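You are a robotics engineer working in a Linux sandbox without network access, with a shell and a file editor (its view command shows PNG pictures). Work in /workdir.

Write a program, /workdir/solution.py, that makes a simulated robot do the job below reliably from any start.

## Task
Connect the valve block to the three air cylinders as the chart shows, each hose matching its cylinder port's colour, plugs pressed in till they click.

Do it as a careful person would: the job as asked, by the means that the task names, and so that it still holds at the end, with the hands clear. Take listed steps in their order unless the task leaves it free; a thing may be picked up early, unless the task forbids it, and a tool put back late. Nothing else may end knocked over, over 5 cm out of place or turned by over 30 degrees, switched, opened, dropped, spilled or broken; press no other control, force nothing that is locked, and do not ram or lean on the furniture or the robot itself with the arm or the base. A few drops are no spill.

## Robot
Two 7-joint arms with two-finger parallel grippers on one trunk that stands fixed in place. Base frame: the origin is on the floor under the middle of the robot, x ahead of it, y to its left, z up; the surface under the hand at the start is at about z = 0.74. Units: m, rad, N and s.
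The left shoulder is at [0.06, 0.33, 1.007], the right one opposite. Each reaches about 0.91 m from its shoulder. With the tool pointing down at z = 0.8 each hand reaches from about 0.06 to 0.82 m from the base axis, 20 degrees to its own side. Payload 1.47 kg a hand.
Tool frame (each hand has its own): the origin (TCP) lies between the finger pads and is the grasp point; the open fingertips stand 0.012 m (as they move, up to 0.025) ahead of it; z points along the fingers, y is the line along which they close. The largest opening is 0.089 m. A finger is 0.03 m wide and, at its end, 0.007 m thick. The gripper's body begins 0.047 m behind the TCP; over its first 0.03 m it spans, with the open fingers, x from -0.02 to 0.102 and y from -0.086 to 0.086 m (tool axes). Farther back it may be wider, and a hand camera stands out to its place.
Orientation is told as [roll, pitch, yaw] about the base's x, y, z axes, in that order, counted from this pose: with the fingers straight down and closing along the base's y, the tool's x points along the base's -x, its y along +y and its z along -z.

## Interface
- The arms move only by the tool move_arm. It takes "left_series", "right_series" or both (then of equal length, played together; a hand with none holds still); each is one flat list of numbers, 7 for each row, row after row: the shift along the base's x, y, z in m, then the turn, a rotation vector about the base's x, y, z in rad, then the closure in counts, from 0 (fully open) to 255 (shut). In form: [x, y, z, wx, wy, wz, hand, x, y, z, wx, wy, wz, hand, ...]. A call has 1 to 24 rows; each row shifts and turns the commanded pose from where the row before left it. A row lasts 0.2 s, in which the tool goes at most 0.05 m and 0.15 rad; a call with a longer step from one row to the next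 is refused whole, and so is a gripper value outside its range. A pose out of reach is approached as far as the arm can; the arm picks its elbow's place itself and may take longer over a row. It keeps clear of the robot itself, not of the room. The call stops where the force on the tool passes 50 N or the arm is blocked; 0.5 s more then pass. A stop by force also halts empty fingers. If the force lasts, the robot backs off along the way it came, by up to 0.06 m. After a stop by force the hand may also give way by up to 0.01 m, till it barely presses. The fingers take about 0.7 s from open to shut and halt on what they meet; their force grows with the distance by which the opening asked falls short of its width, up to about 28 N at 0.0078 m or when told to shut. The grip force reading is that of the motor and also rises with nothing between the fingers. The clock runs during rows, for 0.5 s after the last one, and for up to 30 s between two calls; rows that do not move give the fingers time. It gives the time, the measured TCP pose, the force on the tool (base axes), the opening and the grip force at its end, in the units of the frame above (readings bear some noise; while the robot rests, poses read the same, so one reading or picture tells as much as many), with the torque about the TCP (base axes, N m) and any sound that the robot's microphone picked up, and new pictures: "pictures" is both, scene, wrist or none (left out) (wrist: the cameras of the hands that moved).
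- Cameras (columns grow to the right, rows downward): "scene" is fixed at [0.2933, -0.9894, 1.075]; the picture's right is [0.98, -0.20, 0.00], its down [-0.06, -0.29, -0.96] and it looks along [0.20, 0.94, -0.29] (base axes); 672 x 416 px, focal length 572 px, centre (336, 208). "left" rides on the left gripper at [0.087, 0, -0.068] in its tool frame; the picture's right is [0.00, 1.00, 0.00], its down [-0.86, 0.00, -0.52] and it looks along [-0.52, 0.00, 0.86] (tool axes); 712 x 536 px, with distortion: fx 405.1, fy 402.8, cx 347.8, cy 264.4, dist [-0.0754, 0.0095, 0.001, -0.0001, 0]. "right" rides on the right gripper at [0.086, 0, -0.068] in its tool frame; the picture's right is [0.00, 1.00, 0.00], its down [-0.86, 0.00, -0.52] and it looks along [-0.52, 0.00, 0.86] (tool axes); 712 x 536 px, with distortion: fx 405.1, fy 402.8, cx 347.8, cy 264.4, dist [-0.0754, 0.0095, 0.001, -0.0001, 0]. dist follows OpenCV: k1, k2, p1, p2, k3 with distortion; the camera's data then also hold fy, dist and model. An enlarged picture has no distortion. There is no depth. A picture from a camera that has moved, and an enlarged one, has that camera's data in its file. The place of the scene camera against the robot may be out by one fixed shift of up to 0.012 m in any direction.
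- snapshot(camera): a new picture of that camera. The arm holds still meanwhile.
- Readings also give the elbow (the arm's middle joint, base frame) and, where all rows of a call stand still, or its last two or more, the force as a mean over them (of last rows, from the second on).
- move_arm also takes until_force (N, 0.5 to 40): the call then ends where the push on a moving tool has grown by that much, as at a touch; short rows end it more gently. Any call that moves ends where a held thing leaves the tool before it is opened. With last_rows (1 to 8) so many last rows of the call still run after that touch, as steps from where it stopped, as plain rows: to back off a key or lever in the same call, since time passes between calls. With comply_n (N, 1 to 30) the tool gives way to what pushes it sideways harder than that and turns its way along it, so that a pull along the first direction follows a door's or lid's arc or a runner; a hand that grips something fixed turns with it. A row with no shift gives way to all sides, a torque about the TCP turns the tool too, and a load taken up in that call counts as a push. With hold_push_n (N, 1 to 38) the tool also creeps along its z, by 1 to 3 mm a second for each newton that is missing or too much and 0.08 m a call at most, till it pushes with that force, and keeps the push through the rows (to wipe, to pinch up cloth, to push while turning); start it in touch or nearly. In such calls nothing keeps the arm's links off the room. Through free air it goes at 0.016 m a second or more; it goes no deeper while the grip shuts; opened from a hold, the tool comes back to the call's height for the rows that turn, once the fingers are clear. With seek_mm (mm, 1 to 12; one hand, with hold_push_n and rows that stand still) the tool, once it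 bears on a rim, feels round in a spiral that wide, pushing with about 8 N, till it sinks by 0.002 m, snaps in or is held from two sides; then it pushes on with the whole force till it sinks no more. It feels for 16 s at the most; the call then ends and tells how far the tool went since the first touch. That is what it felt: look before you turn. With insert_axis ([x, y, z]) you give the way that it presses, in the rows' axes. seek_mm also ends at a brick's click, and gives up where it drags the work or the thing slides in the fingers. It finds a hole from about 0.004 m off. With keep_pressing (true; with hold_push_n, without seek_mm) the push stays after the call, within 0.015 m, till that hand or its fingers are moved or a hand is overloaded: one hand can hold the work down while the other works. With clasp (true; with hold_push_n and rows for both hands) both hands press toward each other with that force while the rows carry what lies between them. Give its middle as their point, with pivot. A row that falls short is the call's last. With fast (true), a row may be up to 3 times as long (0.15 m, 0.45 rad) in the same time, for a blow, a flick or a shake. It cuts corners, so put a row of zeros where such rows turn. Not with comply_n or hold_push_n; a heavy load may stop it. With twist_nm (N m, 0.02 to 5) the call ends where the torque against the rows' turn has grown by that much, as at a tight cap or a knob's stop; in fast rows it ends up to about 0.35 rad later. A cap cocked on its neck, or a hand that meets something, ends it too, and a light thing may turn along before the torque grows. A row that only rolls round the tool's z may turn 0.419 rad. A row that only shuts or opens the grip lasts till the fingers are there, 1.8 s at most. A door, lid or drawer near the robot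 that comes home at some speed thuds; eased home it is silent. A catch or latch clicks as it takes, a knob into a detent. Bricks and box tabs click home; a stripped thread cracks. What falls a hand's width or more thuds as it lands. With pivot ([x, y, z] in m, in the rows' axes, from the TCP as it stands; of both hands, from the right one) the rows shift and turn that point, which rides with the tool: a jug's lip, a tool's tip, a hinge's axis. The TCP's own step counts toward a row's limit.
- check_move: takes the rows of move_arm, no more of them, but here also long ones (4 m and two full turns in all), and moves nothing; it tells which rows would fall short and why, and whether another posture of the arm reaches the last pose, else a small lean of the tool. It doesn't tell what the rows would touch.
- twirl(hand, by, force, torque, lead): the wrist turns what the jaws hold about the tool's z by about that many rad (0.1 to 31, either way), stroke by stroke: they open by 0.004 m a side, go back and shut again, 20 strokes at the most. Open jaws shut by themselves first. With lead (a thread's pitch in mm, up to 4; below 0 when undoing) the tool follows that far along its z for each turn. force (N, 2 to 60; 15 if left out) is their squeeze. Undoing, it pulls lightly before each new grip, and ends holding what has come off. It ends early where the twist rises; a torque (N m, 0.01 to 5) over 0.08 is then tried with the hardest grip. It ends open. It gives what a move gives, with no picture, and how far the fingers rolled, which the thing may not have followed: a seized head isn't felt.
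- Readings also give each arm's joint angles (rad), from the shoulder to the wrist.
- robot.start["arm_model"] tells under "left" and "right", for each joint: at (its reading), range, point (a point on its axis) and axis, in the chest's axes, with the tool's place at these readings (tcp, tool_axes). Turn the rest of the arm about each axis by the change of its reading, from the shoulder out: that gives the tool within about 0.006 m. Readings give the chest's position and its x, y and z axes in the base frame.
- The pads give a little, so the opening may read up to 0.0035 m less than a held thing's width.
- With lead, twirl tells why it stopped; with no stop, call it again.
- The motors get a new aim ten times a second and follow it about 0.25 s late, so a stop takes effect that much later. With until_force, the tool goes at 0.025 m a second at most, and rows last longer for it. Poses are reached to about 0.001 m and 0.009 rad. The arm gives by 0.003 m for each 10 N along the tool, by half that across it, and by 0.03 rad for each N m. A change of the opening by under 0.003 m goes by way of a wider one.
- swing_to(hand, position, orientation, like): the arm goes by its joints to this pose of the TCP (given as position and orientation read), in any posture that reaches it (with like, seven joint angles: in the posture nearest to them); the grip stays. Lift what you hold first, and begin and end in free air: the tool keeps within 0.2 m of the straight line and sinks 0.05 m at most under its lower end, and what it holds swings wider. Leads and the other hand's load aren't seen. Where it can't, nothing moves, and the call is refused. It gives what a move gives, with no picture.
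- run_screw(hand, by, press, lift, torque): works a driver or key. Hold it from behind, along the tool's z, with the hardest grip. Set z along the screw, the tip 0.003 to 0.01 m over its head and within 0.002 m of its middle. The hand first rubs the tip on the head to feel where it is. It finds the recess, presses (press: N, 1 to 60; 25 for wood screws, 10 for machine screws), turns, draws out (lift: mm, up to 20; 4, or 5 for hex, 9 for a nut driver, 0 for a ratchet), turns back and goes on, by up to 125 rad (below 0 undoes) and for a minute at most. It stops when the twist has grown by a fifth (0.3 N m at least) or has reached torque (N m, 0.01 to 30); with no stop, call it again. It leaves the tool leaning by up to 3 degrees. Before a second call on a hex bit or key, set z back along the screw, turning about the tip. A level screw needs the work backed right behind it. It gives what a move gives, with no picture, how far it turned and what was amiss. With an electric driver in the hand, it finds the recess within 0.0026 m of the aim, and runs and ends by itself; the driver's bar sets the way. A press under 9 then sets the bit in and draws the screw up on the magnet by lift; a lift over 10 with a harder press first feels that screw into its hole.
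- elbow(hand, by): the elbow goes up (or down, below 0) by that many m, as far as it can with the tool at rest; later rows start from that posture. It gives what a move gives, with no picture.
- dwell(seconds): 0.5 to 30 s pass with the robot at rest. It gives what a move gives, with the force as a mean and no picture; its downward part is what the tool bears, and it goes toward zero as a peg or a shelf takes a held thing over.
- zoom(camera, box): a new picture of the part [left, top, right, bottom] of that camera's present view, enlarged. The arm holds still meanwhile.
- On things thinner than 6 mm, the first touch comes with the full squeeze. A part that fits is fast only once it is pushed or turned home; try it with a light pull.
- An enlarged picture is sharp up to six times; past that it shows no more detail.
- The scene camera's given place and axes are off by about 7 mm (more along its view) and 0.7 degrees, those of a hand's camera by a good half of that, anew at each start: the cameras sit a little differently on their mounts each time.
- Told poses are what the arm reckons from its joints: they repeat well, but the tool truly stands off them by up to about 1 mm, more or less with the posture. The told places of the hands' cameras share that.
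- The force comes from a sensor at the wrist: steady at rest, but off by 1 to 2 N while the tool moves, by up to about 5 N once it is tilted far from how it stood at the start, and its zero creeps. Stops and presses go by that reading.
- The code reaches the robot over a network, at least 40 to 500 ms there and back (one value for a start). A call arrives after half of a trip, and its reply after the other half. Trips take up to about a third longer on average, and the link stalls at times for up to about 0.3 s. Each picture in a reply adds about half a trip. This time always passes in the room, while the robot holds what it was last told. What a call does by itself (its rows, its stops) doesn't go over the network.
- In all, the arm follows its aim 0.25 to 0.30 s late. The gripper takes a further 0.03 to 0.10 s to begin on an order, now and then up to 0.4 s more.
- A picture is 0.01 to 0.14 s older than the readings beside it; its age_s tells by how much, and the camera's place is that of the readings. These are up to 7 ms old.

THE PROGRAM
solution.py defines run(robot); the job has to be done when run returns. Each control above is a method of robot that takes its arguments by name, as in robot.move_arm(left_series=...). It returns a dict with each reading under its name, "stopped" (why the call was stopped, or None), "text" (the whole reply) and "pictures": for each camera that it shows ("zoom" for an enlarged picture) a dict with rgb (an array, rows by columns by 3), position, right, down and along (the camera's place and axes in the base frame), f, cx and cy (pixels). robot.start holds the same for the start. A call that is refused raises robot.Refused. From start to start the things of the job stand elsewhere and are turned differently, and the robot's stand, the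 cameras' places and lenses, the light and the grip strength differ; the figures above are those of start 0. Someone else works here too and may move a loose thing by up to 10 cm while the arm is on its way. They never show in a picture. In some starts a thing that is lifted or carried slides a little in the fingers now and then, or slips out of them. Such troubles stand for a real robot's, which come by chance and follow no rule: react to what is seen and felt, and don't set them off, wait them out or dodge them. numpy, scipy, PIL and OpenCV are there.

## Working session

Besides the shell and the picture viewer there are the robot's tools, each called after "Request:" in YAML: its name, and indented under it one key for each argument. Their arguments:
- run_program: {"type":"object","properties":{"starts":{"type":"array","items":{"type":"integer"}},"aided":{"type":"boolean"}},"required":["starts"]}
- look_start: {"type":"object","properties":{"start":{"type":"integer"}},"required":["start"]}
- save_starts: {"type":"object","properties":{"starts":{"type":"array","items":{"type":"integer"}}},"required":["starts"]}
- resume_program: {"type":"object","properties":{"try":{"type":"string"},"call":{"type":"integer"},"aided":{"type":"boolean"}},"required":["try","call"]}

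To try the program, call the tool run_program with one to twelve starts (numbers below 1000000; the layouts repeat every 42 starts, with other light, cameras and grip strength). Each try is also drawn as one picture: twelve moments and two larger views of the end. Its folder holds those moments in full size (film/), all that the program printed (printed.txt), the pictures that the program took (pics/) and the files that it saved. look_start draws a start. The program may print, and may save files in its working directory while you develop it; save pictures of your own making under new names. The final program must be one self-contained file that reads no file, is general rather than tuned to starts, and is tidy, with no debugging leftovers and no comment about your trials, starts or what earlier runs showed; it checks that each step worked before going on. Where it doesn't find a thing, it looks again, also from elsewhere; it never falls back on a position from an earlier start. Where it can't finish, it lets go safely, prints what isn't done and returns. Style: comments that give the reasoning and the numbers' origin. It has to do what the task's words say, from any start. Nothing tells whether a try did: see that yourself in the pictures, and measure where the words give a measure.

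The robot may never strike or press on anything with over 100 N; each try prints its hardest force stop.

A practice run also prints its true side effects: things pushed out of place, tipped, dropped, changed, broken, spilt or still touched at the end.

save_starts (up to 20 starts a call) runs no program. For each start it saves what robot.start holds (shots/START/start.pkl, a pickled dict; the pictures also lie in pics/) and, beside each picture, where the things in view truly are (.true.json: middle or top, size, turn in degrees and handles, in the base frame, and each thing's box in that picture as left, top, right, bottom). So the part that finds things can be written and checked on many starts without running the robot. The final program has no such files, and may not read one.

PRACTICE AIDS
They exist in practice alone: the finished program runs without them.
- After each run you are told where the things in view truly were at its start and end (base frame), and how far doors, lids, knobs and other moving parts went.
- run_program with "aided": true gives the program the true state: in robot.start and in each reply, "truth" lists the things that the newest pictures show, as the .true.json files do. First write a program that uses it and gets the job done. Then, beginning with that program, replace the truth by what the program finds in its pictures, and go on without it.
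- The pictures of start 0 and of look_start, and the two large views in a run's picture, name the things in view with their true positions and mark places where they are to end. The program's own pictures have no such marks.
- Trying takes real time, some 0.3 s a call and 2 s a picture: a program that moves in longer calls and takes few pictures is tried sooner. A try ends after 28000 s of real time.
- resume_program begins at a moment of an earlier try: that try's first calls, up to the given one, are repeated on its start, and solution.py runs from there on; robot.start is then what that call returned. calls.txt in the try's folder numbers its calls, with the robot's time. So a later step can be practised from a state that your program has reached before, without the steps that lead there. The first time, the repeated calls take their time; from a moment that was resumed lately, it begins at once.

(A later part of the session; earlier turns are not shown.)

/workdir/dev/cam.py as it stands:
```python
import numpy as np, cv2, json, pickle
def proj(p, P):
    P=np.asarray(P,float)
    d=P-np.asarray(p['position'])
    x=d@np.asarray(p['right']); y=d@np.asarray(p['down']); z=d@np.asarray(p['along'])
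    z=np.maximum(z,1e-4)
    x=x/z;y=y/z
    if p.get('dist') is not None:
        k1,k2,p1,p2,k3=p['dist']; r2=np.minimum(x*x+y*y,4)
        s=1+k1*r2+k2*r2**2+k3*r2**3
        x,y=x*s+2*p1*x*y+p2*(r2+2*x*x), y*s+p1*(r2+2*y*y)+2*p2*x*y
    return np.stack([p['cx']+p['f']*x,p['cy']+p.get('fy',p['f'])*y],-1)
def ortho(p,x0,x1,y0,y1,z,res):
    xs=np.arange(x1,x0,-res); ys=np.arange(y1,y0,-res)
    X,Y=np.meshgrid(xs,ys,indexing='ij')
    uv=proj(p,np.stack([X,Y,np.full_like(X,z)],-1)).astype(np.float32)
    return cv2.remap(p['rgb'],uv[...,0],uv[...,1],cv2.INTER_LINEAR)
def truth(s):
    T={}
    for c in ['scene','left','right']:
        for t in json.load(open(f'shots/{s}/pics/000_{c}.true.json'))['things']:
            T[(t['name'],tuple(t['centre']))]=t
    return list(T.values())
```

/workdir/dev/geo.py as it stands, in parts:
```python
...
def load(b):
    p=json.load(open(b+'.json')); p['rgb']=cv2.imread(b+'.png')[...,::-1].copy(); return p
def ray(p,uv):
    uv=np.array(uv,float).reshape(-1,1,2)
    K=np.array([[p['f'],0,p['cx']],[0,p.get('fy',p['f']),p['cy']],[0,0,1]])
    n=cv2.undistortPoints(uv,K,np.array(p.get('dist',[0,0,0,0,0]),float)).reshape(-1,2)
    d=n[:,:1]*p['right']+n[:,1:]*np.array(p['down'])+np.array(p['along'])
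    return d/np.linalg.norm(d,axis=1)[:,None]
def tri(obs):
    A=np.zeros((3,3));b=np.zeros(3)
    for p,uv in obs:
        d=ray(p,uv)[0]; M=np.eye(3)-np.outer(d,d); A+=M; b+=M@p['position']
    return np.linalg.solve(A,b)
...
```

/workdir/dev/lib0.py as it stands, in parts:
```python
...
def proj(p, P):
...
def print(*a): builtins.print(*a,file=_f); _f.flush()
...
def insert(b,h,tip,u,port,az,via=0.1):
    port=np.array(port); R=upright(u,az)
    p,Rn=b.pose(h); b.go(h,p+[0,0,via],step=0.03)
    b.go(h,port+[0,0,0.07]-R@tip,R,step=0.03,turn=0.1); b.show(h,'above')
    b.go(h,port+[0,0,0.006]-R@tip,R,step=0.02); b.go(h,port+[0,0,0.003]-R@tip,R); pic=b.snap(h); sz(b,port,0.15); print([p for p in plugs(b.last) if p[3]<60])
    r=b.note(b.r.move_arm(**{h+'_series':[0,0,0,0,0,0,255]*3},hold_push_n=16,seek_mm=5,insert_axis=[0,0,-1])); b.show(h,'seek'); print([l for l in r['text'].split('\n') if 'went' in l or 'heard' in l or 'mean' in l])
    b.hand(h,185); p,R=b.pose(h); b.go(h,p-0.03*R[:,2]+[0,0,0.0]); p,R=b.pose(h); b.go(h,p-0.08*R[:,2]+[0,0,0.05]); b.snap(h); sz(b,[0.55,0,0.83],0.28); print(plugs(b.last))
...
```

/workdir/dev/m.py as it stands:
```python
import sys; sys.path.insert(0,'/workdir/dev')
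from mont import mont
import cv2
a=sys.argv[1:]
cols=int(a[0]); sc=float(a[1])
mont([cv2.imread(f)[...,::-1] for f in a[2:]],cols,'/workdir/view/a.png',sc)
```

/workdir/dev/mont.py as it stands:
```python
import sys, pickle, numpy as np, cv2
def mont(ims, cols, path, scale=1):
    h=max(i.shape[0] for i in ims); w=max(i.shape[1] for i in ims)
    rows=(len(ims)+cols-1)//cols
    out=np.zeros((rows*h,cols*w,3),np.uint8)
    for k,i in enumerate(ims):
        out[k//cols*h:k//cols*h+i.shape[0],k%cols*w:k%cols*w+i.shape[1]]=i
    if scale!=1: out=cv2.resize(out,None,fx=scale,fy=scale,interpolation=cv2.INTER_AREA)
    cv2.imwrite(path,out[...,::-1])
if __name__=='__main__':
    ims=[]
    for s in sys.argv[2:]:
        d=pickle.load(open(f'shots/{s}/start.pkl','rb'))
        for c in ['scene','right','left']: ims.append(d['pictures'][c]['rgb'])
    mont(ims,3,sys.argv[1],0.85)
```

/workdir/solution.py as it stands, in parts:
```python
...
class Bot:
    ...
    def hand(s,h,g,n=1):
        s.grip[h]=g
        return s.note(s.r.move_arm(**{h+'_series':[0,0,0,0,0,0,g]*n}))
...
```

View /workdir/view/a.png

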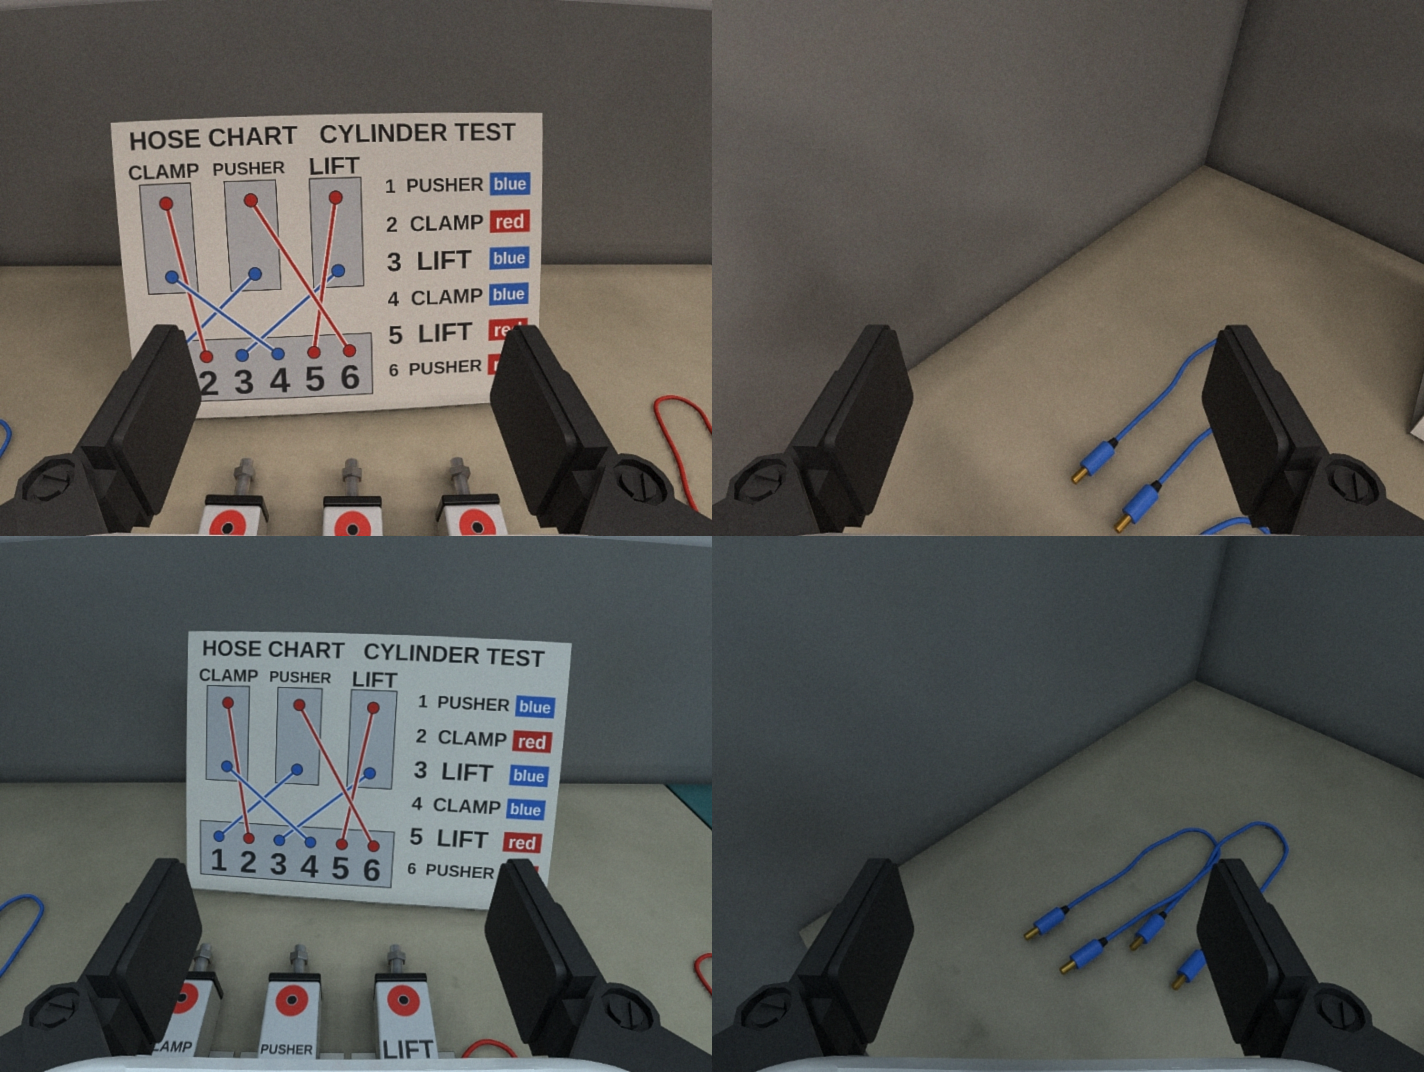

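```bash
cd /workdir; python3 - <<'E'
import sys,glob; sys.path.insert(0,'dev')
from geo import *
from scipy.optimize import least_squares
from scipy.spatial.transform import Rotation as Rot
def on(p,uv,z=0.74):
    d=ray(p,uv)[0]; return np.round(p['position']+d*(z-p['position'][2])/d[2],3)
a=load('runs/010_start0/pics/055_left'); b=load('runs/010_start0/pics/058_left'); s=load('runs/010_start0/pics/000_scene')
print([on(b,u) for u in[(493,165),(198,370),(711,265)]])
f=sorted(glob.glob('runs/010_start5/pics/*left.png'))[-2:]; a5,b5=[load(x[:-4]) for x in f]
print([on(b5,u) for u in[(483,680-536),(190,865-536),(711,778-536)]], on(a5,(292,999-536),0.78))
print(tri([(a,(111,123)),(s,(494,58))]),tri([(a,(542,113)),(s,(641,90))]))
print(on(a,(200,417)),on(a,(490,403)),on(a5,(188,888-536)),on(a5,(490,909-536)))
# start 5: rectangle fit with bottom edge on the table
def corners(x):
    bx,by,yaw,lean,W,H=x; r=np.array([np.sin(yaw),-np.cos(yaw),0]); n=np.array([np.cos(yaw),np.sin(yaw),0]); up=n*np.sin(lean)+np.array([0,0,np.cos(lean)])
    return np.array([bx,by,0.743]),r,up,W,H
def res(x):
    o,r,up,W,H=corners(x); e=[proj(a5,o+H*up)-[189,631-536],proj(a5,o+H*up+W*r)-[572,643-536],proj(a5,o)-[187,887-536]]
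    e.append([np.min(np.linalg.norm(proj(a5,o+np.linspace(0,W,3000)[:,None]*r)-[490,908-536],axis=1))])
    e.append([np.min(np.linalg.norm(proj(a5,o+W*r+np.linspace(0,H,3000)[:,None]*up)-[549,884-536],axis=1))])
    return np.concatenate(e)
r=least_squares(res,[0.8,0.15,0,0.5,0.36,0.28],diff_step=1e-3); print(r.x,r.fun)
o,rr,up,W,H=corners(r.x); n=np.cross(rr,up)
def b2(uv):
    d=ray(a5,uv)[0]; P=a5['position']+d*((o-a5['position'])@n)/(d@n); return np.round([(P-o)@rr/W,(P-o)@up/H],3)
for u,v in [(228,703),(299,705),(373,708),(226,766),(297,769),(370,773),(219,836),(249,838),(279,840),(310,842),(342,844),(373,846),(199,667),(258,682),(269,669),(331,684),(351,671),(397,688)]: print(b2((u,v-536)),end=' ')
E
ls shots/5; python3 -c "
import json;print(json.load(open('/workdir/shots/5/pics/000_scene.true.json')).keys())"
```

```text
[array([1.038, 0.596, 0.74 ]), array([0.489, 0.599, 0.74 ]), array([1.035, 0.263, 0.74 ])]
[array([1.091, 0.646, 0.74 ]), array([0.51 , 0.648, 0.74 ]), array([1.092, 0.272, 0.74 ])] [0.709 0.046 0.78 ]
[0.89630558 0.2099596  1.01852351] [ 0.94945262 -0.19590169  0.99664765]
[0.777 0.157 0.74 ] [ 0.793 -0.153  0.74 ] [0.867 0.194 0.74 ] [ 0.835 -0.167  0.74 ]
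[ 0.86563154  0.19387415 -0.08767382  0.53326898  0.42604246  0.3028798 ] [-0.05360271  0.21284432 -0.05376748 -0.1918839   0.0691981  -0.06967383
  0.20571582  0.07494923]
[0.115 0.733] [0.308 0.734] [0.503 0.733] [0.112 0.494] [0.309 0.495] [0.503 0.493] [0.095 0.218] [0.181 0.218] [0.265 0.218] [0.351 0.218] [0.438 0.218] [0.522 0.217] [0.031 0.866] [0.195 0.814] [0.224 0.863] [0.39  0.814] [0.441 0.864] [0.562 0.808] pics
start.pkl
dict_keys(['time_s', 'things'])
```

```bash
mkdir -p /workdir/dev/p; cd /workdir/dev/p
cat > a_head.py <<'E'
"""Connect the valve block to the three air cylinders as the chart shows."""
import itertools
import re

import cv2
import numpy as np
from scipy import ndimage
from scipy.optimize import least_squares
from scipy.spatial.transform import Rotation

X, Y, Z = np.eye(3)
DOWN = np.diag([-1.0, 1.0, -1.0])   # the tool's axes at orientation [0, 0, 0]
COLOURS = ("red", "blue")

# Sizes in m, measured by triangulation in the hand cameras' pictures.
TABLE = 0.74                        # from the task
PORT_Z = TABLE + 0.040              # the tops of the valve block and of the cylinders
HOLE_R, RING_R = 0.004, 0.01375     # a port's hole, the coloured ring round a cylinder's port
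PIN_R, PIN_L = 0.0035, 0.014        # a plug, from its tip backward: brass pin,
BARREL_R, BARREL_L = 0.007, 0.028   # coloured barrel
SLEEVE_L = 0.008                    # and black sleeve
HOSE_R, HOSE_L = 0.00225, 0.42

# The ports in the fixture's frame: origin in the middle of the valve block's row of holes,
# x toward the cylinders, y to the left. Valve ports and cylinders are counted from the left.
PORTS = {("valve", k): (0.0, 0.105 - 0.042 * k) for k in range(6)}
PORTS.update({(colour, k): (x, 0.095 - 0.095 * k)
              for colour, x in (("blue", 0.092), ("red", 0.172)) for k in range(3)})


class Trouble(Exception):
    """A step did not work; the caller looks again and tries anew."""


def unit(v):
    v = np.asarray(v, float)
    return v / np.maximum(np.linalg.norm(v, axis=-1, keepdims=True), 1e-12)


def norm(v):
    return np.linalg.norm(v, axis=-1)


def turn(vector):
    """The rotation matrix of a rotation vector."""
    return cv2.Rodrigues(np.asarray(vector, float))[0]


def about(axis, degrees):
    return turn(np.asarray(axis, float) * np.radians(degrees))


def turn_between(first, second):
    """The rotation vector that turns the first set of axes into the second."""
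    return Rotation.from_matrix(second @ first.T).as_rotvec()


def leaning(azimuth, lean):
    """Tool axes: fingers leaning from straight down toward the azimuth, camera on that side."""
    return about(Z, azimuth) @ about(Y, -lean) @ about(Z, 180) @ DOWN


def between(first, second, share):
    """The pose that share of the way from one (position, axes) to another."""
    return (first[0] + share * (second[0] - first[0]),
            turn(share * turn_between(first[1], second[1])) @ first[1])
E
cat > c_room.py <<'E'


# ---------------------------------------------------------------- what the hands may not hit

def hand_boxes(width):
    """The hand as boxes (low corner, high corner) in the tool frame, at a small opening.

    The fingers come first. Their sizes are the task's; the rest was measured in pictures of
    one hand taken by the other."""
    w = width / 2
    finger = [(-.015, .015, w, w + .007, -.017, .025),          # pad
              (-.008, .008, w, w + .0135, -.020, .016),         # its backing
              (-.015, .015, w, w + .020, -.050, -.016),         # links
              (-.007, .007, w, w + .051, -.075, -.035)]         # knuckle
    boxes = [b for f in finger for b in (f, f[:2] + (-f[3], -f[2]) + f[4:])]
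    boxes += [(-.030, .030, -.052, .052, -.100, -.047),         # body
              (-.037, .037, -.052, .052, -.190, -.100),
              (-.056, -.030, -.016, .016, -.122, -.082),        # block on its back
              (.072, .107, -.013, .013, -.101, -.066),          # camera
              (.035, .080, -.006, .006, -.130, -.087)]          # and its stalk
    return np.array(boxes).reshape(-1, 3, 2).transpose(0, 2, 1)


def hand_points(width):
    """Points along the edges of the hand's boxes."""
    points = []
    for low, high in hand_boxes(width):
        counts = np.ceil((high - low) / 0.012).astype(int)
        index = np.indices(counts + 1).reshape(3, -1).T
        on_edge = ((index == 0) | (index == counts)).sum(1) >= 2
        points.append(low + index[on_edge] / counts * (high - low))
    return np.concatenate(points)


def hand_gaps(pose, width, points):
    """Distances from points (rows) to the hand's boxes (columns), below 0 inside."""
    local = ((np.reshape(points, (-1, 3)) - pose[0]) @ pose[1])[:, None]
    boxes = hand_boxes(width)
    out = np.maximum(boxes[:, 0] - local, local - boxes[:, 1])
    return norm(np.maximum(out, 0)) + np.minimum(out.max(2), 0)


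class Room:
    """The fixed things, each as a solid bounded by six planes."""

    def __init__(self):
        self.normals, self.offsets = np.zeros((0, 6, 3)), np.zeros((0, 6))
        self.origin, self.axes = None, np.eye(3)
        self.ports = {}
        self.add_box((0.2, -2, 0), (2, 2, TABLE), np.zeros(3), np.eye(3))

    def add(self, normals, offsets):
        self.normals = np.concatenate([self.normals, [normals]])
        self.offsets = np.concatenate([self.offsets, [offsets]])

    def add_box(self, low, high, origin=None, axes=None):
        origin, axes = (self.origin, self.axes) if origin is None else (origin, axes)
        normals = np.concatenate([axes.T, -axes.T])
        self.add(normals, normals @ origin + np.concatenate([high, -np.array(low)]))

    def add_fixture(self, origin, yaw):
        """Valve block, cylinders and the walls round the table, measured from the valve row."""
        self.origin, self.axes = np.array([origin[0], origin[1], 0.0]), turn(yaw * Z)
        self.ports = {key: self.place(x, y, PORT_Z) for key, (x, y) in PORTS.items()}
        self.add_box((-.033, -.126, 0), (.024, .126, PORT_Z))
        self.add_box((-.058, -.112, 0), (0, .112, PORT_Z - .004))        # solenoids
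        self.add_box((-.018, -.151, 0), (.010, .151, TABLE + .005))      # screw tabs
        for y in (-.095, 0, .095):
            self.add_box((.062, y - .024, 0), (.197, y + .024, PORT_Z + .001))
            self.add_box((.190, y - .010, 0), (.240, y + .010, PORT_Z - .010))   # piston rod
        self.add_box((.112, -.143, 0), (.146, .143, TABLE + .005))
        self.add_box((-2, .600, 0), (2, 2, 3))
        self.add_box((.555, -2, 0), (2, 2, 3))

    def add_chart(self, corner, axes, width, height):
        """The leaning board with all that is behind it; axes: along, up and out of its face."""
        along, up, out = axes.T
        back, top = -unit(out * [1, 1, 0]), corner + height * up
        normals = np.array([out, along, -along, Z, back, -back])
        points = [corner, corner + width * along, corner, top, top + 0.05 * back, corner]
        self.add(normals, np.sum(normals * points, 1) + 0.005)

    def place(self, x, y, z):
        return self.origin + self.axes @ (x, y, z)

    def local(self, points):
        return (points - self.origin) @ self.axes

    def gaps(self, points):
        """Each point's distance from the nearest solid (a little short of it near edges)."""
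        planes = np.reshape(points, (-1, 3)) @ self.normals.reshape(-1, 3).T - self.offsets.ravel()
        return planes.reshape(len(planes), -1, 6).max(2).min(1)
E
cat > d_arm.py <<'E'


# ---------------------------------------------------------------- moving the arms

class Link:
    """The robot's controls, with the latest readings kept at hand."""

    def __init__(self, robot):
        self.robot, self.readings = robot, dict(robot.start)

    def call(self, control, **arguments):
        try:
            reply = getattr(self.robot, control)(**arguments)
        except self.robot.Refused as refusal:
            raise Trouble(f"{control} was refused: {refusal}") from None
        self.readings.update(reply)
        return reply


class Arm:
    """One arm. Long moves go by its joints, in a posture that is worked out and checked here,
    because long rows let the elbow drift down toward the table; short moves go by rows."""

    # The weights keep the elbow up (joint 3) and the wrist unflipped (joints 5 and 7).
    POSTURE = np.array([0, 0, 1.0, 0, 0.25, 0, 0.1])
    OUTLINE = hand_points(0.03)

    def __init__(self, link, room, name):
        self.link, self.room, self.name = link, room, name
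        self.side = 1 if name == "left" else -1
        start = link.robot.start
        model, chest = start["arm_model"][name], np.array(start["chest position"])
        self.at = np.array(model["at"])
        self.low, self.high = np.array(model["range"]).T
        self.points, self.axes = np.array(model["point"]) + chest, unit(model["axis"])
        self.tool = np.array(model["tcp"]) + chest, np.array(model["tool_axes"]).T
        self.closure = 0
        self.camera_error = np.zeros(6)     # shift and turn, in the camera's own axes
        self.other = None

    def reading(self, name):
        return np.array(self.link.readings[f"{self.name}_{name}"], float)

    def pose(self):
        angles = Rotation.from_euler("xyz", self.reading("orientation"))
        return self.reading("position"), angles.as_matrix() @ DOWN

    def joints(self):
        return self.reading("joint angles")

    def width(self):
        return float(self.reading("gripper_width"))

    def forward(self, joints):
        """The tool's pose and each joint's point and axis at these angles."""
        spin, shift, points, axes = np.eye(3), np.zeros(3), [], []
        for point, axis, angle in zip(self.points, self.axes, joints - self.at):
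            points.append(spin @ point + shift)
            axes.append(spin @ axis)
            step = turn(axes[-1] * angle)
            spin, shift = step @ spin, step @ (shift - points[-1]) + points[-1]
        return (spin @ self.tool[0] + shift, spin @ self.tool[1]), np.array(points), np.array(axes)

    def solve(self, pose, seed=None):
        """Joint angles for the pose by damped least squares, or None if it is out of reach."""
        wrist = pose[0] - 0.25 * pose[1][:, 2] - self.points[0]
        if norm(wrist) > 0.74:
            return None
        if seed is None:
            heading = np.arctan2(wrist[1], wrist[0]) * self.axes[0, 2]
            seed = np.array([heading, 0.3, 0, 1.9, 0, 0.5, 0])
        joints = seed
        for count in range(50):
            (position, axes), points, joint_axes = self.forward(joints)
            error = np.concatenate([pose[0] - position,
                                    0.3 * cv2.Rodrigues(pose[1] @ axes.T)[0].ravel()])
            jacobian = np.vstack([np.cross(joint_axes, position - points).T, 0.3 * joint_axes.T])
            damping = max(1e-3 * 0.6 ** count, 1e-6)
            step = np.linalg.solve(jacobian.T @ jacobian + damping * np.diag(self.POSTURE + 0.5),
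                                   jacobian.T @ error - damping * self.POSTURE * joints)
            size = np.abs(step).max()
            joints = np.clip(joints + step * min(1, 0.4 / max(size, 1e-9)),
                             self.low + 0.12, self.high - 0.12)
            if count > 10 and size < 5e-3:
                break
        return joints if norm(error) < 1e-3 else None

    def spheres(self, joints):
        """The pose, and the arm from its elbow to the flange as spheres (middles, radii)."""
        pose, points, _ = self.forward(joints)
        back = pose[0] - np.outer([0.24, 0.19], pose[1][:, 2])
        middles = np.concatenate([np.linspace(points[3], points[4], 7), back])
        return pose, middles, np.array([0.075] * 4 + [0.06] * 3 + [0.05] * 2)

    def link_gap(self, joints):
        """The room left between the arm's links and the fixed things."""
        _, middles, radii = self.spheres(joints)
        return (self.room.gaps(middles) - radii).min()

    def hand_gap(self, pose):
        return self.room.gaps(pose[0] + self.OUTLINE @ pose[1].T).min()

    def swings(self, start, joints, goal, depth=0):
        """Swings, as (pose, joints), that keep the tool within 0.02 m of the straight line."""
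        end = self.solve(goal, joints)
        if end is None:
            return None
        middle, straight = self.forward((joints + end) / 2)[0], between(start, goal, 0.5)
        if depth == 3 or (norm(middle[0] - straight[0]) < 0.02
                          and norm(turn_between(middle[1], straight[1])) < 0.25):
            return [(goal, end)]
        first = self.swings(start, joints, straight, depth + 1)
        second = first and self.swings(straight, first[-1][1], goal, depth + 1)
        return second and first + second

    def swing(self, pose, joints):
        angles = Rotation.from_matrix(pose[1] @ DOWN).as_euler("xyz")
        reply = self.link.call("swing_to", hand=self.name, position=pose[0].tolist(),
                               orientation=angles.tolist(), like=joints.tolist())
        if reply["stopped"] or norm(self.pose()[0] - pose[0]) > 0.01:
            raise Trouble(f"the {self.name} arm was stopped on its way")

    def rows(self, rows, **options):
        series = [float(v) for row in rows for v in (*row, self.closure)]
        return self.link.call("move_arm", **{f"{self.name}_series": series}, **options)

    def slide(self, position, axes=None, step=0.02, **options):
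        """A short straight move by rows."""
        here, now = self.pose()
        change = np.concatenate([position - here, turn_between(now, now if axes is None else axes)])
        count = int(np.clip(np.ceil(max(norm(change[:3]) / step, norm(change[3:]) / 0.1)), 1, 24))
        return self.rows([change / count] * count, **options)

    def grip(self, width):
        """Open to that width (0.089 m over 255 counts, less steep near shut) or, with 0, shut."""
        self.closure = int(np.clip(round(255 - width / 0.00034), 0, 255))
        self.rows([np.zeros(6)])
E
cat > ../x1.py <<'E'
import builtins
_f=open('log.txt','a')
def print(*a): builtins.print(*a,file=_f); _f.flush()
np.set_printoptions(precision=4,suppress=True,linewidth=200)
def truth_plugs(L):
    T=L.readings.get('truth'); T=T['things'] if isinstance(T,dict) else T
    out=[]
    for t in T or []:
        if 'plug' in t['name']:
            a=np.radians(t['yaw']-90); d=np.radians(90-t['tilt']); u=np.array([np.cos(a)*np.cos(d),np.sin(a)*np.cos(d),-np.sin(d)])
            out.append((t['name'].split()[0],np.array(t['centre'])+0.021*u,u))
    return out
def run(robot):
    L=Link(robot); room=Room(); A={h:Arm(L,room,h) for h in('left','right')}
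    room.add_fixture((0.4777,-0.0043),0)
    sc=robot.start['pictures']['scene']
    def sz(P,half):
        d=np.array(P)-sc['position']; z=d@sc['along']; u=sc['cx']+sc['f']*(d@sc['right'])/z; v=sc['cy']+sc['f']*(d@sc['down'])/z
        w=max(56,sc['f']*half/z); h=w*0.62; u=np.clip(u,w,672-w); v=np.clip(v,h,416-h)
        L.call('zoom',camera='scene',box=[int(x) for x in(u-w,v-h,u+w,v+h)])
    def glide(a,pose):
        pose=(np.array(pose[0],float),pose[1]); S=a.swings(a.pose(),a.joints(),pose)
        if not S: raise Trouble(f'no ik {pose}')
        for p,q in S: a.swing(p,q); print('  swing',p[0],np.round(q,2),'gaps %.3f %.3f'%(a.link_gap(q),a.hand_gap(p)))
    def show(a,tag):
        r=L.readings; print(tag,'t',r['t'],a.pose()[0],'F',a.reading('contact_force'),'w',a.width(),r['stopped'],[l for l in r['text'].split('\n') if 'went' in l or 'heard' in l])
    def park(a): glide(a,([0.3,0.38*a.side,1.05],leaning(0,0)))
    for a in A.values(): a.grip(0.026); park(a)
    def look(a):
        glide(a,([0.50,0.18*a.side,1.03],leaning(0,25))); L.call('snapshot',camera=a.name); return truth_plugs(L)
    def pick(a,tip,u):
        tilt=np.degrees(np.arcsin(-u[2])); az=np.degrees(np.arctan2(-u[1],-u[0]))
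        for gam in(56,60,65,70):
            R=leaning(az,-(90-gam-tilt)); face=tip-PIN_L*u
            lead=R@[-.015,0,.025]; n=np.cross(u,R[:,1]); n*=np.sign(n[2]); best=None
            for h in np.arange(0.010,0.02,0.0005):
                p=face-0.003*u+h*n*np.cos(np.radians(gam))/np.cos(np.radians(56))-lead
                if room.gaps(p+hand_points(0.026)@R.T).min()>0.001 and h>0.0105: best=p;break
            if best is not None and a.solve((best+[0,0,0.06],R)) is not None and a.solve((best,R)) is not None: break
        print('pick',tip,u,'gam',gam,'az',az,'tilt',tilt,best)
        if best is None: raise Trouble('no grasp')
        glide(a,(best+[0,0,0.14],R)); glide(a,(best+[0,0,0.05],R)); L.call('snapshot',camera=a.name)
        a.slide(best,R,step=0.015); show(a,'down'); a.grip(0); show(a,'shut'); p,R=a.pose()
        a.slide(p+[0,0,0.05]); return R.T@(tip-p),R.T@u
    def insert(a,held,key,az):
        tip,u=held; port=room.ports[key]; R=leaning(az,np.degrees(np.arctan2(-u[0],u[2])))
        p,R1=a.pose(); p=p.copy(); p[2]=max(p[2],0.87); glide(a,(p,R1))
        back=-about(Z,az)@X
        glide(a,(port+0.05*back+[0,0,0.07]-R@tip,R)); sz([0.55,0,0.85],0.3)
        glide(a,(port+[0,0,0.04]-R@tip,R)); L.call('zoom',camera=a.name,box=[348-89,310-50,348+89,310+84]); p,R1=a.pose()
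        for c,t,uu in truth_plugs(L):
            if norm(t-p)<0.06: print('held true',R1.T@(t-p),R1.T@uu,'dead',tip,u); T=R1.T@(t-p); U=R1.T@uu
        if norm(T-tip)<0.02: tip=T;R=leaning(az,np.degrees(np.arctan2(-U[0],U[2])))
        a.slide(port+[0,0,0.02]-R@tip,R); a.slide(port+[0,0,0.003]-R@tip,R,step=0.01); show(a,'over'); sz(port+[0,0,0.05],0.2)
        a.rows([np.zeros(6)]*3,hold_push_n=18,seek_mm=5,insert_axis=[0,0,-1]); show(a,'seek')
        p,R=a.pose(); a.slide(p+[0,0,0.006],step=0.001,until_force=10); show(a,'pull')
        a.grip(0.026); p,R=a.pose(); a.slide(p-0.04*R[:,2]); show(a,'off'); p,R=a.pose(); glide(a,(p+0.10*back+[0,0,0.05],R)); sz([0.55,0,0.85],0.3)
        p,R=a.pose(); p=p.copy(); p[2]=1.03; glide(a,(p,R))
    plan=[('red',[.439,-.185],('valve',1),10,('red',0),20),('blue',[.457,.201],('valve',2),-10,('blue',2),-15),
          ('red',[.584,-.293],('valve',5),20,('red',1),60),('blue',[.383,.299],('valve',0),-20,('blue',1),-70),
          ('red',[.47,-.47],('red',2),60,('valve',4),10),('blue',[.543,.36],('blue',0),-60,('valve',3),-10)]
    try:
      for c,xy,k1,az1,k2,az2 in plan:
        a=A['left' if c=='blue' else 'right']; print('=====',c,k1,k2)
        free=lambda:[(t,u) for cc,t,u in look(a) if cc==c and u[2]>-0.9]
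        P=free(); print([t for t,u in P]); t,u=min(P,key=lambda p:norm(p[0][:2]-xy))
        insert(a,pick(a,t,u),k1,az1)
        Q=free(); print([t for t,u in Q]); t,u=min(Q,key=lambda p:min(norm(p[0]-room.ports[k1]),0.3)-min(min(norm(p[0]-o[0]) for o in P),0.05)*10)
        insert(a,pick(a,t,u),k2,az2); look(a); park(a)
    except Trouble as e: print('trouble',e)
    sz([0.55,0,0.85],0.3)
E
cd /workdir; cat dev/p/a_head.py dev/p/c_room.py dev/p/d_arm.py dev/x1.py > solution.py; python3 -c "import solution"; rm -f log.txt
```

```text
(no output)
```

Request:
run_program:
  starts: [0]
  aided: true

```text
start 0: the program crashed; ended at 2 s after 1 calls; force stops 0; side effects: none; picture: runs/013_start0/film.png
truly, at the start (base frame, m): blue air hose middle [0.583, 0.226, 0.743]; blue hose plug middle [0.457, 0.248, 0.747], turned -89.0 degrees; blue hose plug middle [0.457, 0.201, 0.747], turned -89.0 degrees; red air hose middle [0.549, -0.248, 0.743]; red hose plug middle [0.439, -0.185, 0.747], turned -112.0 degrees; red hose plug middle [0.421, -0.229, 0.747], turned -112.0 degrees; blue air hose middle [0.514, 0.286, 0.743]; blue hose plug middle [0.407, 0.339, 0.747], turned -121.0 degrees; blue hose plug middle [0.383, 0.299, 0.747], turned -121.0 degrees; blue air hose middle [0.67, 0.376, 0.743]; blue hose plug middle [0.545, 0.407, 0.747], turned -93.0 degrees; blue hose plug middle [0.543, 0.36, 0.747], turned -93.0 degrees; red air hose middle [0.7, -0.346, 0.743]; red hose plug middle [0.584, -0.293, 0.747], turned -104.0 degrees; red hose plug middle [0.572, -0.338, 0.747], turned -104.0 degrees; red air hose middle [0.599, -0.531, 0.743]
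truly, at the end (base frame, m): blue air hose middle [0.583, 0.226, 0.743]; blue hose plug middle [0.457, 0.248, 0.747], turned -89.0 degrees; blue hose plug middle [0.457, 0.201, 0.747], turned -89.0 degrees; red air hose middle [0.549, -0.248, 0.743]; red hose plug middle [0.439, -0.185, 0.747], turned -112.0 degrees; red hose plug middle [0.421, -0.229, 0.747], turned -112.0 degrees; blue air hose middle [0.514, 0.286, 0.743]; blue hose plug middle [0.407, 0.339, 0.747], turned -121.0 degrees; blue hose plug middle [0.383, 0.299, 0.747], turned -121.0 degrees; blue air hose middle [0.67, 0.376, 0.743]; blue hose plug middle [0.545, 0.407, 0.747], turned -93.0 degrees; blue hose plug middle [0.543, 0.36, 0.747], turned -93.0 degrees; red air hose middle [0.7, -0.346, 0.743]; red hose plug middle [0.584, -0.293, 0.747], turned -104.0 degrees; red hose plug middle [0.572, -0.338, 0.747], turned -104.0 degrees; red air hose middle [0.599, -0.531, 0.743]
Traceback (most recent call last):
  File "solution.py", line 323, in run
    for a in A.values(): a.grip(0.026); park(a)
                                        ~~~~^^^
  File "solution.py", line 322, in park
    def park(a): glide(a,([0.3,0.38*a.side,1.05],leaning(0,0)))
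                 ~~~~~^^^^^^^^^^^^^^^^^^^^^^^^^^^^^^^^^^^^^^^^^
  File "solution.py", line 318, in glide
    if not S: raise Trouble(f'no ik {pose}')
              ^^^^^^^^^^^^^^^^^^^^^^^^^^^^^^
<run_path>.Trouble: no ik (array([0.3 , 0.38, 1.05]), array([[ 1., -0.,  0.],
       [-0., -1.,  0.],
       [ 0.,  0., -1.]]))
```

```bash
cd /workdir; grep -v swing runs/013_start0/log.txt | cut -c1-230
```

```text
(no output)
```

```bash
cd /workdir; python3 - <<'E'
s=open('dev/x1.py').read()
s=s.replace("    for a in A.values(): a.grip(0.026); park(a)","    for a in list(A.values())[::-1]:\n        a.grip(0.026); P=(np.array([0.3,0.38*a.side,1.05]),leaning(0,0)); a.swing(P,a.solve(P))")
s=s.replace("        if not S: raise Trouble(f'no ik {pose}')","        if not S:\n            q=a.solve(pose); print('direct',q)\n            if q is None: raise Trouble(f'no ik {pose}')\n            S=[(pose,q)]")
open('dev/x1.py','w').write(s)
E
cat dev/p/a_head.py dev/p/c_room.py dev/p/d_arm.py dev/x1.py > solution.py
```

```text
(no output)
```

Request:
run_program:
  starts: [0]
  aided: true

```text
start 0: the program ran to its end; ended at 223 s after 131 calls; force stops 0; side effects: air hose red1 a is still touched; picture: runs/014_start0/film.png
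truly, at the start (base frame, m): blue air hose middle [0.583, 0.226, 0.743]; blue hose plug middle [0.457, 0.248, 0.747], turned -89.0 degrees; blue hose plug middle [0.457, 0.201, 0.747], turned -89.0 degrees; red air hose middle [0.549, -0.248, 0.743]; red hose plug middle [0.439, -0.185, 0.747], turned -112.0 degrees; red hose plug middle [0.421, -0.229, 0.747], turned -112.0 degrees; blue air hose middle [0.514, 0.286, 0.743]; blue hose plug middle [0.407, 0.339, 0.747], turned -121.0 degrees; blue hose plug middle [0.383, 0.299, 0.747], turned -121.0 degrees; blue air hose middle [0.67, 0.376, 0.743]; blue hose plug middle [0.545, 0.407, 0.747], turned -93.0 degrees; blue hose plug middle [0.543, 0.36, 0.747], turned -93.0 degrees; red air hose middle [0.7, -0.346, 0.743]; red hose plug middle [0.584, -0.293, 0.747], turned -104.0 degrees; red hose plug middle [0.572, -0.338, 0.747], turned -104.0 degrees; red air hose middle [0.599, -0.531, 0.743]
truly, at the end (base frame, m): blue air hose middle [0.492, -0.097, 0.841]; blue hose plug middle [0.57, -0.1, 0.787], turned -136.0 degrees; blue hose plug middle [0.477, 0.016, 0.794], turned -106.0 degrees; red air hose middle [0.571, 0.039, 0.896]; red hose plug middle [0.478, 0.058, 0.789], turned -79.0 degrees; red hose plug middle [0.65, 0.09, 0.787], turned -31.0 degrees; blue air hose middle [0.514, 0.286, 0.743]; blue hose plug middle [0.407, 0.339, 0.747], turned -121.0 degrees; blue hose plug middle [0.383, 0.299, 0.747], turned -121.0 degrees; blue air hose middle [0.67, 0.376, 0.743]; blue hose plug middle [0.545, 0.407, 0.747], turned -93.0 degrees; blue hose plug middle [0.543, 0.36, 0.747], turned -93.0 degrees; red air hose middle [0.697, -0.331, 0.777]; red hose plug middle [0.583, -0.293, 0.847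], turned -105.0 degrees; red hose plug middle [0.57, -0.343, 0.747], turned -101.0 degrees; red air hose middle [0.599, -0.531, 0.743]
```

```bash
cd /workdir; grep -v swing runs/014_start0/log.txt | cut -c1-230
```

```text
===== red ('valve', 1) ('red', 0)
[array([ 0.4195, -0.1771,  0.747 ]), array([ 0.4015, -0.2211,  0.747 ]), array([ 0.5636, -0.2879,  0.747 ]), array([ 0.5516, -0.3329,  0.747 ])]
pick [ 0.4195 -0.1771  0.747 ] [-0.9272  0.3746 -0.    ] gam 56 az -22.0 tilt 0.0 [ 0.4598 -0.1934  0.7703]
down t 21.7 [ 0.4603 -0.1933  0.7702] F [ 0.3 -0.3  0.1] w 0.0268 None []
shut t 23.3 [ 0.4597 -0.1936  0.7695] F [ 0.  -0.1 -0.3] w 0.014 None []
held true [-0.023   0.001   0.0425] [-0.8368  0.0028  0.5475] dead [-0.0233 -0.0001  0.043 ] [-0.8281  0.0016  0.5605]
over t 39.4 [0.4549 0.0548 0.8255] F [ 0.  -0.3  0.3] w 0.014 None []
seek t 44.6 [0.4547 0.0553 0.807 ] F [-0.3 -0.7  1.2] w 0.014 stopped in row 3 (right hand): it sank and bears again, or is held from two sides; the commanded pose is now the measured one ['the right tool went since the first touc
pull t 47.0 [0.4545 0.0549 0.8087] F [ 2.   2.  -8.8] w 0.014 None []
off t 50.5 [0.4205 0.0495 0.8324] F [-0.2 -0.4  0.4] w 0.0268 None []
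[array([ 0.4512, -0.2144,  0.7451]), array([ 0.5636, -0.2879,  0.747 ]), array([ 0.5516, -0.3329,  0.747 ])]
pick [ 0.4512 -0.2144  0.7451] [-0.4649 -0.8744 -0.1392] gam 56 az 61.999999999999986 tilt 8.0 [ 0.4699 -0.1793  0.7742]
down t 65.2 [ 0.4697 -0.1796  0.7739] F [-0.4  0.1  0.1] w 0.0268 None []
shut t 66.6 [ 0.4697 -0.1794  0.7743] F [-0.3  0.1  0.3] w 0.0144 None []
held true [-0.0226 -0.0001  0.042 ] [-0.8626  0.0546  0.5029] dead [-0.0227  0.0003  0.0436] [-0.8289  0.0035  0.5594]
over t 83.4 [0.6264 0.0819 0.8236] F [ 0.4 -0.2  0. ] w 0.014 None []
seek t 90.1 [0.6254 0.0806 0.8043] F [-0.6 -0.5  1.7] w 0.014 stopped in row 3 (right hand): it sank and bears again, or is held from two sides; the commanded pose is now the measured one ['the right tool went since the first touc
pull t 92.5 [0.6258 0.0807 0.8047] F [ 3.1  1.7 -8.5] w 0.014 None []
off t 96.0 [0.5922 0.0668 0.828 ] F [ 0.5 -0.2  0.1] w 0.0268 None []
direct [-0.1826 -0.8193 -0.0149  2.466  -0.0109  1.4949 -0.1918]
===== blue ('valve', 2) ('blue', 2)
[array([0.436 , 0.2476, 0.747 ]), array([0.436 , 0.2006, 0.747 ]), array([0.389 , 0.3498, 0.747 ]), array([0.365 , 0.3098, 0.747 ]), array([0.524 , 0.4081, 0.747 ]), array([0.522 , 0.3611, 0.747 ])]
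pick [0.436  0.2006 0.747 ] [-0.9998 -0.0175 -0.    ] gam 56 az 0.9999999999999959 tilt 0.0 [0.4794 0.2014 0.7703]
down t 123.3 [0.4795 0.2011 0.7697] F [-0.2  0.1  0.3] w 0.0268 None []
shut t 124.9 [0.4793 0.2001 0.7695] F [-0.1  0.3  0.3] w 0.014 None []
held true [-0.0234  0.0006  0.0433] [-0.8368 -0.0008  0.5475] dead [-0.0233 -0.0014  0.0429] [-0.8287 -0.0043  0.5597]
over t 140.0 [0.455  0.0212 0.826 ] F [0.2 0.4 0.2] w 0.014 None []
seek t 146.2 [0.4553 0.0202 0.8074] F [0.5 0.4 0.8] w 0.014 stopped in row 3 (left hand): it sank and bears again, or is held from two sides; the commanded pose is now the measured one ['the left tool went since the first touch: [
pull t 148.6 [0.4551 0.0203 0.8117] F [-0.4 -0.6 -9.5] w 0.014 None []
off t 151.3 [0.421  0.0259 0.8325] F [-0.1  0.7  0. ] w 0.0268 None []
[array([0.4271, 0.2608, 0.7429]), array([0.389 , 0.3498, 0.747 ]), array([0.365 , 0.3098, 0.747 ]), array([0.524 , 0.4081, 0.747 ]), array([0.522 , 0.3611, 0.747 ])]
pick [0.4271 0.2608 0.7429] [-0.4704  0.8486 -0.2419] gam 56 az -61.00000000000002 tilt 14.0 [0.4448 0.2289 0.7761]
down t 166.1 [0.4443 0.2289 0.7762] F [-0.3 -0.1  0.5] w 0.0268 None []
shut t 167.5 [0.4443 0.2294 0.776 ] F [-0.3  0.1  1. ] w 0.0144 None []
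held true [-0.0244  0.001   0.0414] [-0.8626 -0.0361  0.5047] dead [-0.0224 -0.0003  0.0433] [-0.8302 -0.002   0.5575]
over t 181.7 [ 0.548  -0.0923  0.8254] F [0.1 0.2 0.2] w 0.014 None []
seek t 188.0 [ 0.5467 -0.0933  0.8039] F [0.  0.6 1.2] w 0.0137 stopped in row 3 (left hand): it sank and bears again, or is held from two sides; the commanded pose is now the measured one ['the left tool went since the first touc
pull t 190.5 [ 0.5464 -0.093   0.8043] F [ 1.9 -1.7 -8.8] w 0.014 None []
off t 194.2 [ 0.5113 -0.0837  0.8249] F [0.3 0.6 0.3] w 0.0268 None []
===== red ('valve', 5) ('red', 1)
[array([ 0.5636, -0.2879,  0.747 ]), array([ 0.5516, -0.3329,  0.747 ])]
pick [ 0.5636 -0.2879  0.747 ] [-0.9703  0.2419 -0.    ] gam 56 az -13.999999999999988 tilt 0.0 [ 0.6057 -0.2984  0.7703]
down t 218.2 [ 0.6059 -0.2976  0.771 ] F [ 0.3  0.3 -0.2] w 0.0268 None []
shut t 219.5 [ 0.6056 -0.2978  0.7699] F [ 0.   0.  -0.2] w 0.014 None []
direct None
trouble no ik (array([ 0.4089, -0.1335,  0.8931]), array([[ 0.5236,  0.342 ,  0.7803],
       [ 0.1906, -0.9397,  0.284 ],
       [ 0.8304, -0.    , -0.5572]]))
```

```bash
cd /workdir; grep ^seek runs/014_start0/log.txt | cut -c190-400; grep -n "seek_mm\|until_force" runs/014_start0/calls.txt | cut -c1-200 | head -4; python3 dev/m.py 3 0.8 $(ls runs/014_start0/pics/*.png | grep -v 000_ | sed -n '3,6p;9,13p;22,24p')
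```

```text
'the right tool went since the first touch: [-0.0001, 0.0008, -0.0082]', 'heard: snap']
'the right tool went since the first touch: [-0.0014, -0.002, -0.0157]', 'heard: snap']
e left tool went since the first touch: [0.0001, -0.0001, -0.0079]', 'heard: snap']
['the left tool went since the first touch: [-0.002, -0.0005, -0.0171]', 'heard: snap']
```

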